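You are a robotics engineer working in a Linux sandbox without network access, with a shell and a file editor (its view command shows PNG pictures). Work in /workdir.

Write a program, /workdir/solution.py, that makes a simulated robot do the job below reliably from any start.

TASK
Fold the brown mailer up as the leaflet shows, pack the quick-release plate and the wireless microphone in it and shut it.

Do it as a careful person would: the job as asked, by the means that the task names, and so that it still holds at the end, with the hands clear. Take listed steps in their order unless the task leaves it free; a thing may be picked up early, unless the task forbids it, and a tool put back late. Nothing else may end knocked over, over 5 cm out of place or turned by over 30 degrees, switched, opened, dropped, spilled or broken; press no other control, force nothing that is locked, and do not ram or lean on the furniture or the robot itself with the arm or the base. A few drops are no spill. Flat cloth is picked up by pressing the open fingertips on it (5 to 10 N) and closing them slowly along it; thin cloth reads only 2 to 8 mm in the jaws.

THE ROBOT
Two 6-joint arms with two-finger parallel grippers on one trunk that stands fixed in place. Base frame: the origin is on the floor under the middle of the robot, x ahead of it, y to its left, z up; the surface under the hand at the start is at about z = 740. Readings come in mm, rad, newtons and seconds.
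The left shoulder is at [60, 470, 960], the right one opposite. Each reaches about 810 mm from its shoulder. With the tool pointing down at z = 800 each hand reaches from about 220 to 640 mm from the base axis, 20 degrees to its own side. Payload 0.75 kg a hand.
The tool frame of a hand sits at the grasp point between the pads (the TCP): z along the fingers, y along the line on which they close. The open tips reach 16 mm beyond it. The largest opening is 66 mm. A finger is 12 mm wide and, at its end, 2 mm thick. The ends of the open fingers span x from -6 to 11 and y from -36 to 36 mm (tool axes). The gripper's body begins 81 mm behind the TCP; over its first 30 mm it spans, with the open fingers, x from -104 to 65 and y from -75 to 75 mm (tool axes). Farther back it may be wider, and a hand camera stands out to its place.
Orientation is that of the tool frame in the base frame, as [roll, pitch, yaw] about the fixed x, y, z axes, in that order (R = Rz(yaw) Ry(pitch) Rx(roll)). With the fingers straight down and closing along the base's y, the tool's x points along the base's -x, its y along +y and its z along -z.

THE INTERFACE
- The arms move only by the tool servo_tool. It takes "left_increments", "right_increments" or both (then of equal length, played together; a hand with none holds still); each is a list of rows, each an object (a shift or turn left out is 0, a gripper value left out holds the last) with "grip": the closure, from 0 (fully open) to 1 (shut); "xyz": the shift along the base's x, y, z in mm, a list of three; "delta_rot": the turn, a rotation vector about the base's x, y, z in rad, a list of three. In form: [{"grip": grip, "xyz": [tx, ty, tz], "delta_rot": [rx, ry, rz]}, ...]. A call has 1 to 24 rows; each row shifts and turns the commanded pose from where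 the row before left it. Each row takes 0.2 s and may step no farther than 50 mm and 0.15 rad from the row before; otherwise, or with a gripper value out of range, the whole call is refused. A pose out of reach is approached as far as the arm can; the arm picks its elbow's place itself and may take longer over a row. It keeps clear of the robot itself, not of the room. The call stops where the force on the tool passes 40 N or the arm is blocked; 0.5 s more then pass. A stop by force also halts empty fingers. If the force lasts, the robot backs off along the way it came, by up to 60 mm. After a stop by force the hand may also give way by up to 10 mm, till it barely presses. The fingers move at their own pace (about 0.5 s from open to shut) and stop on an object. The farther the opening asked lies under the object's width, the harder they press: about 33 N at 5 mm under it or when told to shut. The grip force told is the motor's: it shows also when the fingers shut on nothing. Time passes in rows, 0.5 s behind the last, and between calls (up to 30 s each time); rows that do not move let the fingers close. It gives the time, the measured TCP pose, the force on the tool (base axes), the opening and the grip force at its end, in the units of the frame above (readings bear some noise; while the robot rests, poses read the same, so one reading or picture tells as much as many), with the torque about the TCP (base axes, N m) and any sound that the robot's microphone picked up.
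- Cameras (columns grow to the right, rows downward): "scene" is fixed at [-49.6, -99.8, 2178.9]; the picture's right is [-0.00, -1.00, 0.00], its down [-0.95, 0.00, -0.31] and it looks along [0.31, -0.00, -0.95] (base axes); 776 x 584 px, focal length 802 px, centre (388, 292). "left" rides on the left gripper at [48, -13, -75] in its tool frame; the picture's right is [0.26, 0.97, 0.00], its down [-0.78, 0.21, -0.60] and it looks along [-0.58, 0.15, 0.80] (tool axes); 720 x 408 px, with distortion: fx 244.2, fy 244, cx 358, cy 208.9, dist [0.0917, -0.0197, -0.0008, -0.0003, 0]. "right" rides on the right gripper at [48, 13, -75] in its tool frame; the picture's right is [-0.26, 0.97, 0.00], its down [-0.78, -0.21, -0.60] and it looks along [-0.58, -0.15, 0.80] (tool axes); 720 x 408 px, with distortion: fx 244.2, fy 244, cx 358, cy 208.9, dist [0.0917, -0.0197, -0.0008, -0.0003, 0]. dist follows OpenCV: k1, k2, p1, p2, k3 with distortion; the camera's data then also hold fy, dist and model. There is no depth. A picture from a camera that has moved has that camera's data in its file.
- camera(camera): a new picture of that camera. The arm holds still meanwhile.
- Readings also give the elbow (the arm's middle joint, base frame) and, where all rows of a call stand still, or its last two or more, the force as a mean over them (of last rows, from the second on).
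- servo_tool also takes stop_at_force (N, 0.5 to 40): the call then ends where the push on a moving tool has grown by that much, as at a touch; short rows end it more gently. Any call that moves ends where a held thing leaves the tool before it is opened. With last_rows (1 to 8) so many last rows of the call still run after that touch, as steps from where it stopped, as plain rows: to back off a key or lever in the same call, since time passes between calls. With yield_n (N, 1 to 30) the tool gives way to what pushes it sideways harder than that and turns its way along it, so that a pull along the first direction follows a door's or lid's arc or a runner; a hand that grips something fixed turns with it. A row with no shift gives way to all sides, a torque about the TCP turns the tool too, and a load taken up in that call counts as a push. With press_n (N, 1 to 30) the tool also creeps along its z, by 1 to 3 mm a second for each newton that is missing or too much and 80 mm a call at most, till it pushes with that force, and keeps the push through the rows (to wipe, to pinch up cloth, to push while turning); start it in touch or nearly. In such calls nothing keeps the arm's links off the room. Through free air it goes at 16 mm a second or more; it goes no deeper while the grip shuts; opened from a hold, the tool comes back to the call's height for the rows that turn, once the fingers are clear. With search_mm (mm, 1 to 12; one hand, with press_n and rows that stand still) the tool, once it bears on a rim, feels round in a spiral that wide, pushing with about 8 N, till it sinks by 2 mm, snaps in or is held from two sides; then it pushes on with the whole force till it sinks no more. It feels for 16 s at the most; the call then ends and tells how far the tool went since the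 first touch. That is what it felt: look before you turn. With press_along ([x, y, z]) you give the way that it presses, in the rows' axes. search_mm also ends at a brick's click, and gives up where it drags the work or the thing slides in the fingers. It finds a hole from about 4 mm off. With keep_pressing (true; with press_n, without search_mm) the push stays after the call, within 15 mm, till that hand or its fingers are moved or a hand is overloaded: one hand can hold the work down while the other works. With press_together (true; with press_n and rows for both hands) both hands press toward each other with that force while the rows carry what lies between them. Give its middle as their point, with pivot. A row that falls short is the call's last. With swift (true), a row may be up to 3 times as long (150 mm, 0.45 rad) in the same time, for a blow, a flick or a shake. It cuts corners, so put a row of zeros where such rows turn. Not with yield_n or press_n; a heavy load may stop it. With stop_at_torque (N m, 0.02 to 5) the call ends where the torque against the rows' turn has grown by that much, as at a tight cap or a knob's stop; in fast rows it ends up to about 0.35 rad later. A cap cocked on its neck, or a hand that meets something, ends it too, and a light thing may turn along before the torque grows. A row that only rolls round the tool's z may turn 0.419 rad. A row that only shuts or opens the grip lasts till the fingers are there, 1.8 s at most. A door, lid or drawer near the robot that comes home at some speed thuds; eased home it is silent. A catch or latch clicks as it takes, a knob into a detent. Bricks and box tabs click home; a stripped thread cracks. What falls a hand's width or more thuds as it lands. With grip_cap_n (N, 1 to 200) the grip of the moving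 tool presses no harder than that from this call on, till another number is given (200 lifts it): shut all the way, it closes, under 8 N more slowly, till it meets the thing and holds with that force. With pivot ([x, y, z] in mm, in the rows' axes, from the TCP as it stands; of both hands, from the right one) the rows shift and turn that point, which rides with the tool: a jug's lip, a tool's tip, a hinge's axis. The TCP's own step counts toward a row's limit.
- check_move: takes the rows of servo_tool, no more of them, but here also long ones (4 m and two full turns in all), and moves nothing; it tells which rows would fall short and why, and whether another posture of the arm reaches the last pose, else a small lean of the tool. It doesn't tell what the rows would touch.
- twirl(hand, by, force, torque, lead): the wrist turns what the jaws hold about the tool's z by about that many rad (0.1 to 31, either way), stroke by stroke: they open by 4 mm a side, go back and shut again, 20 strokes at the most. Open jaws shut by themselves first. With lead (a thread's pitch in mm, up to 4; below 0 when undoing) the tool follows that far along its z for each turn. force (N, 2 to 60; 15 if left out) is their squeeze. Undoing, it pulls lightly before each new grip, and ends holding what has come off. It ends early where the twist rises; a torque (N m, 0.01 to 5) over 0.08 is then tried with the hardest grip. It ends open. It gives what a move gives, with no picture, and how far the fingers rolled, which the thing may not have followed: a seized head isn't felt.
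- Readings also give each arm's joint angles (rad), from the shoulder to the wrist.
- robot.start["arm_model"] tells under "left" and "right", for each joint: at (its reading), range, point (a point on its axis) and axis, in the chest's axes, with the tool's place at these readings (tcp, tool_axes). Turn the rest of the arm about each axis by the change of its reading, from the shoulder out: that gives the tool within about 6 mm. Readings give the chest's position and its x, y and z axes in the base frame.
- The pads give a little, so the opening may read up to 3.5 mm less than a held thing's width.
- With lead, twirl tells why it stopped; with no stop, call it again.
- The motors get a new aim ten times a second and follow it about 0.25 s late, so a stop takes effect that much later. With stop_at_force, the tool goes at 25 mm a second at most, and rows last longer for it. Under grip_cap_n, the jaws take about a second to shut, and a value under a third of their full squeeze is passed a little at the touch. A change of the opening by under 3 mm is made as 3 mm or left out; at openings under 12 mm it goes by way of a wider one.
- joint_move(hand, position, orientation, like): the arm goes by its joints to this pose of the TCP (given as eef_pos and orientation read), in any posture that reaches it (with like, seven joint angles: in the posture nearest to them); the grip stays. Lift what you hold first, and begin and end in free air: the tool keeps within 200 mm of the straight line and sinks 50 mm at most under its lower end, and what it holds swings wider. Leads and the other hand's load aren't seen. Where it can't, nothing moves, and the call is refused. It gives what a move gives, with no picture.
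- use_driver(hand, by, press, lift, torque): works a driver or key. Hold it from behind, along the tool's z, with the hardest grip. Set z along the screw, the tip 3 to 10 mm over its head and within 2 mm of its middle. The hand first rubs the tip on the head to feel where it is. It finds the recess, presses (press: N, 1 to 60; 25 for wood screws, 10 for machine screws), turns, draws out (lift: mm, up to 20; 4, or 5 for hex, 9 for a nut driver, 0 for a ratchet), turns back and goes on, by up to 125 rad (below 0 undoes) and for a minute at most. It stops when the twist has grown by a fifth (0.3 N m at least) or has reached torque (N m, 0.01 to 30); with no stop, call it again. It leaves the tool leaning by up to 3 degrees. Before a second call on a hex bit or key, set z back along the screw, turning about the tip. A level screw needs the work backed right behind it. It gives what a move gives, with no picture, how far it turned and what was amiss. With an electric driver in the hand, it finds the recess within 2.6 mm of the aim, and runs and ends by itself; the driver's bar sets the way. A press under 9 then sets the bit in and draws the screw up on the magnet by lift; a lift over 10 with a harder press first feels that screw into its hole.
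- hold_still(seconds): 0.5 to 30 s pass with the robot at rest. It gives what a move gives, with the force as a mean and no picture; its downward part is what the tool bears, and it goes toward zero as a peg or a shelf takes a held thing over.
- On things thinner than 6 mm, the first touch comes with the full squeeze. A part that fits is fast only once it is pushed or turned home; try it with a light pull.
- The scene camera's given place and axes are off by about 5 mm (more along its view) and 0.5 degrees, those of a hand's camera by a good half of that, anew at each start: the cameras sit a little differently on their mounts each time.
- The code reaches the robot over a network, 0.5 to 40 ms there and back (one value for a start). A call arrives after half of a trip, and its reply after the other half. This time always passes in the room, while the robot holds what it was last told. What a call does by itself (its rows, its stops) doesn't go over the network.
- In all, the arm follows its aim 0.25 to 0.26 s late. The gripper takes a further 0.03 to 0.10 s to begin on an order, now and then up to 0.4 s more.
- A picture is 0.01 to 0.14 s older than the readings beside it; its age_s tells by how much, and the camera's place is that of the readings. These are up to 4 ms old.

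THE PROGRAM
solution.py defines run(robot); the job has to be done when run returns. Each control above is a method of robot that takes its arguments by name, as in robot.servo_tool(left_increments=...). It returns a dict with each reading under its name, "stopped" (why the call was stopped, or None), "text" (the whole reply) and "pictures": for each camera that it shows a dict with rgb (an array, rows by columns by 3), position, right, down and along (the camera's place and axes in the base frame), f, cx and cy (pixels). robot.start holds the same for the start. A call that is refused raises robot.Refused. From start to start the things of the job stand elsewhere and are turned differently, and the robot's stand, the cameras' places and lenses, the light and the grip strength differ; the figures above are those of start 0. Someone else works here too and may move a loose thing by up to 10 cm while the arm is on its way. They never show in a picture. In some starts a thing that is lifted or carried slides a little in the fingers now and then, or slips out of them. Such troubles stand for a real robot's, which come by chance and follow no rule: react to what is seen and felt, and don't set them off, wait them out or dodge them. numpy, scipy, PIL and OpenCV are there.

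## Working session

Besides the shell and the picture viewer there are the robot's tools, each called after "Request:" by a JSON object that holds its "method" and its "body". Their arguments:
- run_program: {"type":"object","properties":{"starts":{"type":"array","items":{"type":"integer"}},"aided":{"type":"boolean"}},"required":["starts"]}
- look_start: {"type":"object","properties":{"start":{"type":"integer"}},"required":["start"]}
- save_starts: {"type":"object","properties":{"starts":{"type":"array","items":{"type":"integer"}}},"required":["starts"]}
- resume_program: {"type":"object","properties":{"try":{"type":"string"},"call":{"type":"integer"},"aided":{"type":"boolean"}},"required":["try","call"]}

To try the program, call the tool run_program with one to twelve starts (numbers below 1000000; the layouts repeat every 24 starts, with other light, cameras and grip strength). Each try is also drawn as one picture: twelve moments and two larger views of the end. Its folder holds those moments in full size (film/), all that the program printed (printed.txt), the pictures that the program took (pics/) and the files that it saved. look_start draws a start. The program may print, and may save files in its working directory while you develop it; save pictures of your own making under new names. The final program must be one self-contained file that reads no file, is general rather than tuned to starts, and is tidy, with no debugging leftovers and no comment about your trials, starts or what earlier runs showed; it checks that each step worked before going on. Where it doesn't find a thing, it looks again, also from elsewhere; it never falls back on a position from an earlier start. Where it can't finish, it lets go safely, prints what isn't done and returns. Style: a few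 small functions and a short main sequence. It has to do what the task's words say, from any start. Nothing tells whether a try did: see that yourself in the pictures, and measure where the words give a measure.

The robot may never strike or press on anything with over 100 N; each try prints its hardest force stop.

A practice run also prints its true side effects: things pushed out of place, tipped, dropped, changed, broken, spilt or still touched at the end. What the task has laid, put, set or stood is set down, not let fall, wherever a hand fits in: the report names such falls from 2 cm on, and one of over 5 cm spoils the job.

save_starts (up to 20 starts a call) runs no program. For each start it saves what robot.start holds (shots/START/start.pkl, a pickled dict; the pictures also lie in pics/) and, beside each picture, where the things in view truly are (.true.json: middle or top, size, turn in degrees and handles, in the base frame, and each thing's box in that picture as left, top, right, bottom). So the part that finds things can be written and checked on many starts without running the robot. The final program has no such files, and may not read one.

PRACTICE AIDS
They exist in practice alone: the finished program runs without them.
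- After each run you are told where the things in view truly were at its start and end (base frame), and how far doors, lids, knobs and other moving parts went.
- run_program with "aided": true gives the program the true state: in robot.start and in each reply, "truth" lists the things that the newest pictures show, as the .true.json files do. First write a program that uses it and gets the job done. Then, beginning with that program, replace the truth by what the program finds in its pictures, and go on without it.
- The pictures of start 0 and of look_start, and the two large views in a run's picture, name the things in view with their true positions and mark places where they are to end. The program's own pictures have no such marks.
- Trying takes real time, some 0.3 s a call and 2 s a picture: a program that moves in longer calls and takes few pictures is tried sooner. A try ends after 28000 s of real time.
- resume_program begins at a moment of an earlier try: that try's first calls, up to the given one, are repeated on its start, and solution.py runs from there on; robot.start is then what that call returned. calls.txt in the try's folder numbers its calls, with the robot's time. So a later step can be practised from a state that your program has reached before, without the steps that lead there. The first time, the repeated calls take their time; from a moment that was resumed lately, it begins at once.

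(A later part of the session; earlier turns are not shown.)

View /workdir/runs/081_start186/film.png

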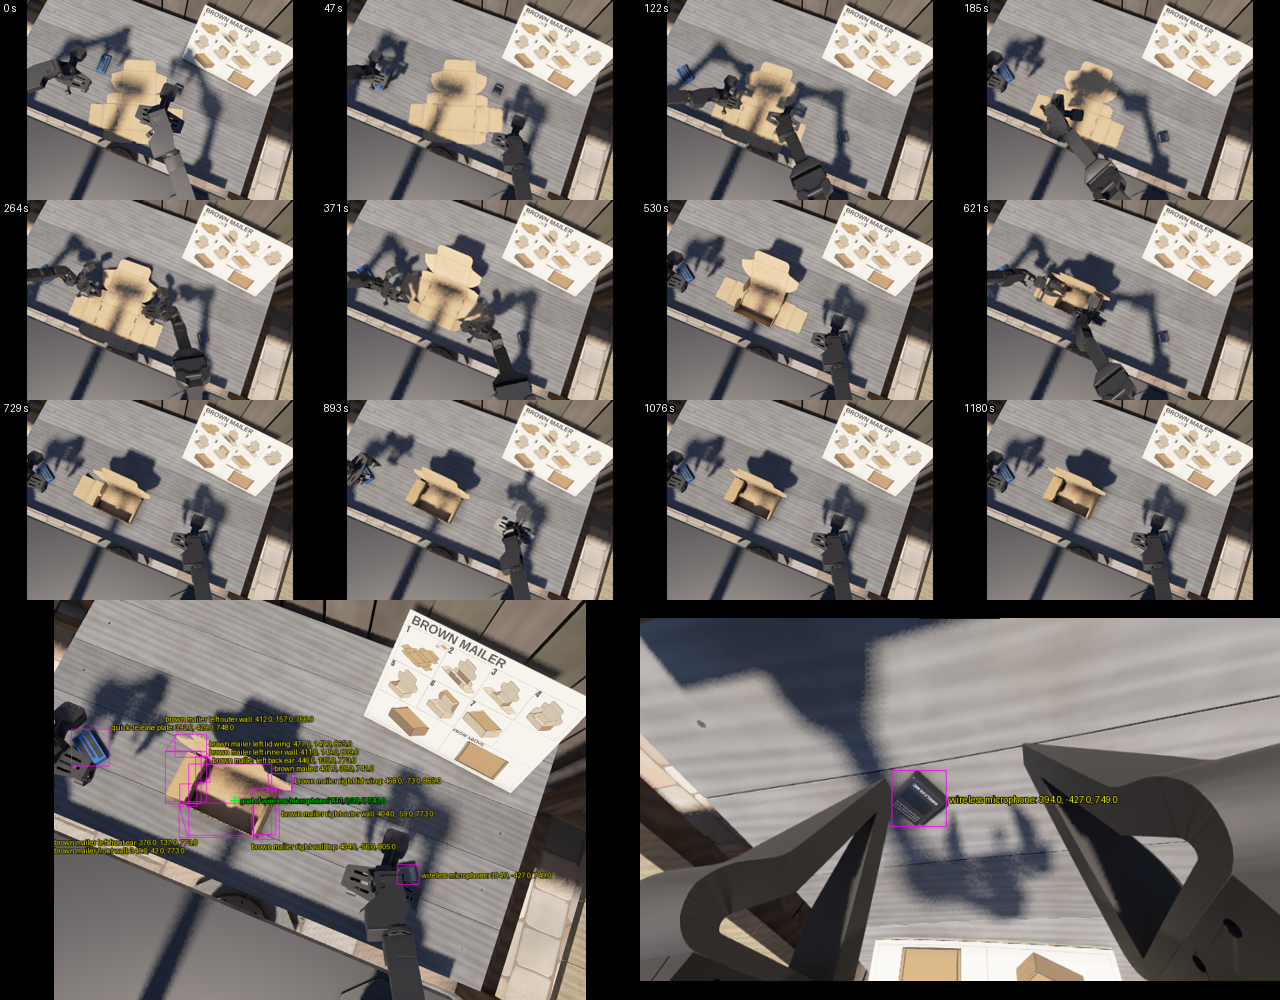

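```bash
cd /workdir; wc -l src/*.py
```

```text
   66 src/a_base.py
  273 src/b_arm.py
  133 src/c_things.py
  323 src/d_see.py
  704 src/e_steps.py
   34 src/f_main.py
   16 src/x_survey.py
 1549 total
```

```bash
cd /workdir; cat src/a_*.py src/b_*.py
```

```text
"""Folds a one-piece card mailer, packs a quick-release plate and a microphone in it and shuts it.

The flat blank serves as the target on which arms and cameras are calibrated. After that a jointed
model of the mailer is fitted to the edges in the pictures, to aim each fold and to check it.
Lengths are in mm and forces in N; folds and tool leans are in degrees, joints and yaws in rad.
"""
from collections import namedtuple
from contextlib import suppress
from functools import partial
from itertools import accumulate, combinations, product, starmap

import cv2
import numpy as np
from scipy.linalg import block_diag
from scipy.ndimage import gaussian_filter1d
from scipy.optimize import least_squares
from scipy.spatial.transform import Rotation

HANDS = ("left", "right")
SIDE = {"left": 1, "right": -1}
TABLE = 740.0
JAWS = 66.0
X, Y, Z = np.eye(3)
NONE = np.zeros(3)


class Snag(Exception):
    """Something did not go as it should."""


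def unit(v):
    return np.asarray(v, float) / np.linalg.norm(v, axis=-1, keepdims=True)


def cos(degrees):
    return np.cos(np.radians(degrees))


def sin(degrees):
    return np.sin(np.radians(degrees))


def blend(a, b, t):
    return a + (b - a) * t


def wrap(angle, period=2 * np.pi):
    return (angle + period / 2) % period - period / 2


def rotation(vector):
    return cv2.Rodrigues(np.asarray(vector, float))[0]


def turn(axis, degrees):
    return rotation(axis * np.radians(degrees))


def turn_between(a, b):
    return Rotation.from_matrix(b @ a.T).as_rotvec()


def tool_axes(pointing, closing):
    z = unit(pointing)
    y = unit(closing - z * (closing @ z))
    return np.c_[np.cross(y, z), y, z]


# ---------------------------------------------------------------- arms

Pose = namedtuple("Pose", "place axes gap push", defaults=(JAWS, NONE))

JOINTS = [0, 1, 3, 4, 5, 6]
WRIST = 200.0
COMPLIANCE = np.array([7, 2.8, 3.3, 10, 11, 10]) * 1e-6
SAG = np.array([0, 2.8, 1.4, 0, 0, 0]) * 1e-3
FRICTION = np.array([3.7, 2.6, 3.2, 3.5, 5, 3.5]) * 1e-3
MASSES = np.array([0, 0.8, 0.35, 0.4, 0.1, 0.85])
ZEROS, FLEX, SHIFT, LEAN, LENS_SHIFT, LENS_TURN = (slice(*s) for s in ((0, 6), (6, 10), (10, 13), (13, 15), (15, 18), (18, 21)))


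def read_pose(reply, hand):
    return np.array(reply[hand + "_eef_pos"]), Rotation.from_euler("xyz", reply[hand + "_orientation"]).as_matrix()


def camera_axes(picture):
    return np.c_[picture["right"], picture["down"], picture["along"]]


def between(a, b, t):
    axes = rotation(t * turn_between(a.axes, b.axes)) @ a.axes
    return Pose(blend(a.place, b.place, t), axes, blend(a.gap, b.gap, t), blend(a.push, b.push, t))


def gravity_torques(points, axes, tool):
    centres = np.r_[(points[:5] + points[1:]) / 2, [points[4] + tool @ [-15, 0, 110]]]
    moments = np.cumsum((MASSES[:, None] * centres)[::-1], axis=0)[::-1]
    levers = moments - np.cumsum(MASSES[::-1])[::-1, None] * points
    return 9.81e-3 * (axes[:, 1] * levers[:, 0] - axes[:, 0] * levers[:, 1])


class Arm:
    """One arm: its kinematics as read, its calibrated errors and what it was last told."""

    sizes = np.repeat([0.04, 0.004, 0.015, 6, 0.01, 3, 0.005], [6, 2, 2, 3, 2, 3, 3])

    def __init__(self, hand, start):
        model, chest = start["arm_model"][hand], np.array(start["chest position"])
        self.zero, axes, points, self.limits = (np.array(model[key])[JOINTS] for key in ("at", "axis", "point", "range"))
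        self.axes, self.points = unit(axes), points + chest
        self.tool = np.array(model["tcp"]) + chest, Rotation.from_matrix(np.array(model["tool_axes"]).T).as_matrix()
        self.twists = np.zeros((6, 4, 4))
        self.twists[:, :3, :3] = np.cross(np.eye(3), self.axes[:, None])
        self.twists[:, :3, 3] = np.cross(self.points, self.axes)
        self.told = place, tool = read_pose(start, hand)
        picture = start["pictures"][hand]
        self.lens = (picture["position"] - place) @ tool, tool.T @ camera_axes(picture)
        self.errors = np.zeros(len(self.sizes))
        self.rise = 0.0
        self.rest_at(np.array(start[hand + "_joint angles"])[JOINTS], JAWS)

    def rest_at(self, q, gap, way=0):
        self.q = self.bent = q
        self.way = np.zeros(6) + way
        self.goal = Pose(*self.tool_pose(q), gap)

    def forward(self, q):
        """The tool's place and axes and the joints' points and axes, as the motors tell them."""
        a = (q - self.zero)[:, None, None]
        steps = np.eye(4) + np.sin(a) * self.twists + (1 - np.cos(a)) * (self.twists @ self.twists)
        links = np.array(list(accumulate(steps, np.matmul)))
        turns, shifts = links[:, :3, :3], links[:, :3, 3]
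        points = np.einsum("nij,nj->ni", turns, self.points) + shifts
        return turns[5] @ self.tool[0] + shifts[5], turns[5] @ self.tool[1], points, np.einsum("nij,nj->ni", turns, self.axes)

    def inverse(self, place, tool, q):
        """The readings nearest to q for a pose as read, and by how much they miss it."""
        for _ in range(60):
            p, r, points, axes = self.forward(q)
            miss = np.r_[place - p, WRIST * turn_between(r, tool)]
            if np.abs(miss).max() < 0.02:
                break
            jacobian = np.c_[np.cross(axes, p - points), WRIST * axes]
            step = np.linalg.solve(jacobian @ jacobian.T + 25 * np.eye(6), jacobian @ miss)
            q = np.clip(q + step * min(1, 0.4 / np.abs(step).max()), *self.limits.T)
        return q, np.abs(miss).max()

    def corrected(self, q, errors):
        _, tool, points, axes = self.forward(q)
        flex = errors[FLEX] * gravity_torques(points, axes, tool)[1:5]
        place, tool, points, _ = self.forward(q + errors[ZEROS] + np.r_[0, flex, 0])
        lean = rotation(np.r_[errors[LEAN], 0])
        return lean @ (place - points[1]) + points[1] + errors[SHIFT], lean @ tool

    def tool_pose(self, q):
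        place, tool = self.corrected(q, self.errors)
        return place - self.rise * Z, tool

    def camera_pose(self, q, errors):
        place, tool = self.corrected(q, errors)
        return place + tool @ (self.lens[0] + errors[LENS_SHIFT]), tool @ rotation(errors[LENS_TURN]) @ self.lens[1]

    def solve(self, pose, q):
        """The readings nearest to q at which the tool truly has this pose, and by how much they miss it."""
        for _ in range(3):
            (place, tool), (p, r, _, _) = self.tool_pose(q), self.forward(q)
            q, miss = self.inverse(p + pose.place - place, pose.axes @ tool.T @ r, q)
        return q, miss

    def loads(self, q):
        _, tool, points, axes = self.forward(q)
        return np.r_[1, gravity_torques(points, axes, tool)[1:3], 1, 1, 1]

    def command(self, pose):
        """The joint command that reaches the pose and pushes as asked, in spite of sag and friction."""
        self.goal, self.q = pose, self.solve(pose, self.q)[0]
        place, tool, points, axes = self.forward(self.q)
        bent = self.q + COMPLIANCE * (np.cross(axes, place + 12 * tool[:, 2] - points) @ pose.push)
        self.way, self.bent = np.clip(self.way + (bent - self.bent) / 0.002, -1, 1), bent
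        return bent + (self.way * FRICTION - SAG) * self.loads(self.q)

    def row(self, command, gap):
        place, tool = self.forward(command)[:2]
        shift, spin = place - self.told[0], turn_between(self.told[1], tool)
        shift, spin = shift / max(1, np.linalg.norm(shift) / 49), spin / max(1, np.linalg.norm(spin) / 0.149)
        self.told = self.told[0] + shift, rotation(spin) @ self.told[1]
        return {"xyz": shift.tolist(), "delta_rot": spin.tolist(), "grip": float(np.clip(1 - gap / JAWS, 0, 1))}

    def rows_to(self, pose, step, squeeze):
        goal, norm = self.goal, np.linalg.norm
        return int(np.ceil(max(1, norm(pose.place - goal.place) / step, norm(turn_between(goal.axes, pose.axes)) / 0.1,
                               abs(pose.gap - goal.gap) / squeeze, norm(pose.push - goal.push) / 8)))

    def room(self, path, q):
        """How far the joints stay from their limits and from the stretched wrist along a path."""
        least = 0.5
        for (a, b), t in product(zip(path, path[1:]), (1 / 3, 2 / 3, 1)):
            q, miss = self.inverse(*between(a, b, t)[:2], q)
            least = min(least, abs(q[4]) - 0.1, (q - self.limits[:, 0]).min(), (self.limits[:, 1] - q).min())
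            if miss > 1:
                return least - 1
        return least

    def posture(self, path):
        """The readings at the first pose of a path that leave most room for the rest of it."""
        seeds = (np.r_[self.q[:3], wrist] for wrist in product((-1.5, 1.5), (1, -1), (-2, 0, 2)))
        found = {tuple(q.round(1)): q for q, miss in (self.solve(path[0], seed) for seed in seeds) if miss < 1}
        if not found:
            raise Snag("a pose is out of reach")
        return max(found.values(), key=lambda q: self.room(path, q) - 0.02 * np.abs(q - self.q).sum())


def standby(hand, pose):
    """The pose with the wrist drawn back to where the tool may swing freely."""
    return Pose(np.array([340, 340 * SIDE[hand], 1090]) + WRIST * pose.axes[:, 2], pose.axes, pose.gap)


class Rig:
    """Moves both arms. Paths are given as {hand: [Pose, ...]}."""

    def __init__(self, robot):
        self.robot, self.reply = robot, robot.start
        self.arms = {hand: Arm(hand, robot.start) for hand in HANDS}
        self.post = Post(robot.start["pictures"]["scene"])
        self.working, self.heard, self.certainty = set(), "", None

    def reading(self, hand):
        return self.arms[hand].inverse(*read_pose(self.reply, hand), np.array(self.reply[hand + "_joint angles"])[JOINTS])[0]

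    def offset(self, hand):
        """How far the tool stands from where it should be."""
        arm = self.arms[hand]
        return arm.tool_pose(self.reading(hand))[0] - arm.goal.place

    def width(self, hand):
        return self.reply[hand + "_width"]

    def take_in(self, reply):
        """Keeps the readings of a move and returns why it ended early, if it did."""
        self.reply = reply
        self.heard += reply.get("heard") or ""
        return reply.get("stopped") or next((key for key in reply if "reach" in key), None)

    def halt(self, reason):
        for hand, arm in self.arms.items():
            arm.told = read_pose(self.reply, hand)
            arm.rest_at(self.reading(hand), arm.goal.gap)
        raise Snag(reason)

    def order(self, hand, command):
        arm = self.arms[hand]
        place, tool = arm.forward(command)[:2]
        stop = self.take_in(self.robot.joint_move(hand=hand, position=place.tolist(), like=np.insert(command, 2, 0).tolist(),
                                                  orientation=Rotation.from_matrix(tool).as_euler("xyz").tolist()))
        arm.told = place, tool
        if stop:
            self.halt(stop)

    def swing(self, hand, q, halvings=2):
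        """Goes by the joints, in halves if the whole way is refused."""
        arm = self.arms[hand]
        try:
            self.order(hand, q)
        except self.robot.Refused as refusal:
            if not halvings:
                raise Snag(f"the {hand} arm finds no way") from refusal
            self.swing(hand, (arm.q + q) / 2, halvings - 1)
            self.swing(hand, q, halvings - 1)
        else:
            arm.rest_at(q, arm.goal.gap, np.sign(q - arm.q))

    def move(self, paths, step=12, squeeze=JAWS, cap=None):
        """Leads the hands along their paths together, by at most `step` and `squeeze` mm a row."""
        rows = {hand: [] for hand in paths}
        for poses in zip(*paths.values()):
            count = max(self.arms[hand].rows_to(pose, step, squeeze) for hand, pose in zip(paths, poses))
            for hand, pose in zip(paths, poses):
                arm = self.arms[hand]
                steps = [between(arm.goal, pose, (k + 1) / count) for k in range(count)]
                rows[hand] += [(arm.command(p), p.gap) for p in steps]
        while any(rows.values()):
            done = self.play({hand: part[:24] for hand, part in rows.items()}, {"grip_cap_n": cap} if cap else {})
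            rows = {hand: part[done:] for hand, part in rows.items()}

    def play(self, rows, options):
        """Sends one call and returns how many of its rows were run."""
        increments = {hand + "_increments": [self.arms[hand].row(*row) for row in part] for hand, part in rows.items()}
        stop = self.take_in(self.robot.servo_tool(**increments, **options))
        if not stop:
            return 24
        if "left the tool" not in stop:
            self.halt(stop)
        done = int(stop.split("row ")[1].split()[0].strip(":"))
        with suppress(self.robot.Refused):
            for hand, part in rows.items():
                self.order(hand, part[done - 1][0])
            return done
        self.halt(stop)

    def enter(self, paths):
        """Brings hands from standby to the first poses of their paths."""
        for hand, path in paths.items():
            self.swing(hand, self.arms[hand].posture([standby(hand, path[0])] + path))
        self.working.update(paths)
        self.move({hand: path[:1] for hand, path in paths.items()}, step=40)

    def rest(self, hands=HANDS):
        ends = {hand: standby(hand, self.arms[hand].goal) for hand in HANDS if hand in hands}
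        self.move({hand: [end, end._replace(gap=JAWS)] for hand, end in ends.items()}, step=40)
        self.working -= set(ends)

    def withdraw(self):
        """Lets go and draws the working hands back to standby, in several goes if they are caught."""
        for _, hand in product(range(3), HANDS):
            if hand in self.working:
                place, axes = self.arms[hand].goal[:2]
                loose = Pose(place, axes, min(JAWS, self.width(hand) + 20))
                with suppress(Snag):
                    self.move({hand: [loose, loose, loose._replace(place=place - 60 * axes[:, 2] + 40 * Z)]}, step=16, cap=200)
                    self.rest(hand)

    def pinch(self, paths):
        """Shuts the jaws at the given poses and makes sure that card is between them."""
        self.move({hand: 3 * path for hand, path in paths.items()}, squeeze=10)
        if min(map(self.width, paths)) < 0.8:
            raise Snag("the jaws have missed the card")

    def touch(self, paths):
        """Feels for what lies at the ends of the paths, and corrects the arms' heights by it."""
        self.move({hand: path[:-1] for hand, path in paths.items()})
        for _ in range(3):
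            self.move({hand: [path[-1]._replace(place=path[-1].place - 3 * Z)] for hand, path in paths.items()}, step=8)
            heights = {hand: np.clip(self.offset(hand)[2] - 3, -4, 4) for hand in paths}
            for hand, height in heights.items():
                arm = self.arms[hand]
                arm.rise += height
                arm.goal = arm.goal._replace(place=arm.goal.place - height * Z)
            if min(heights.values()) > -2:
                return
```

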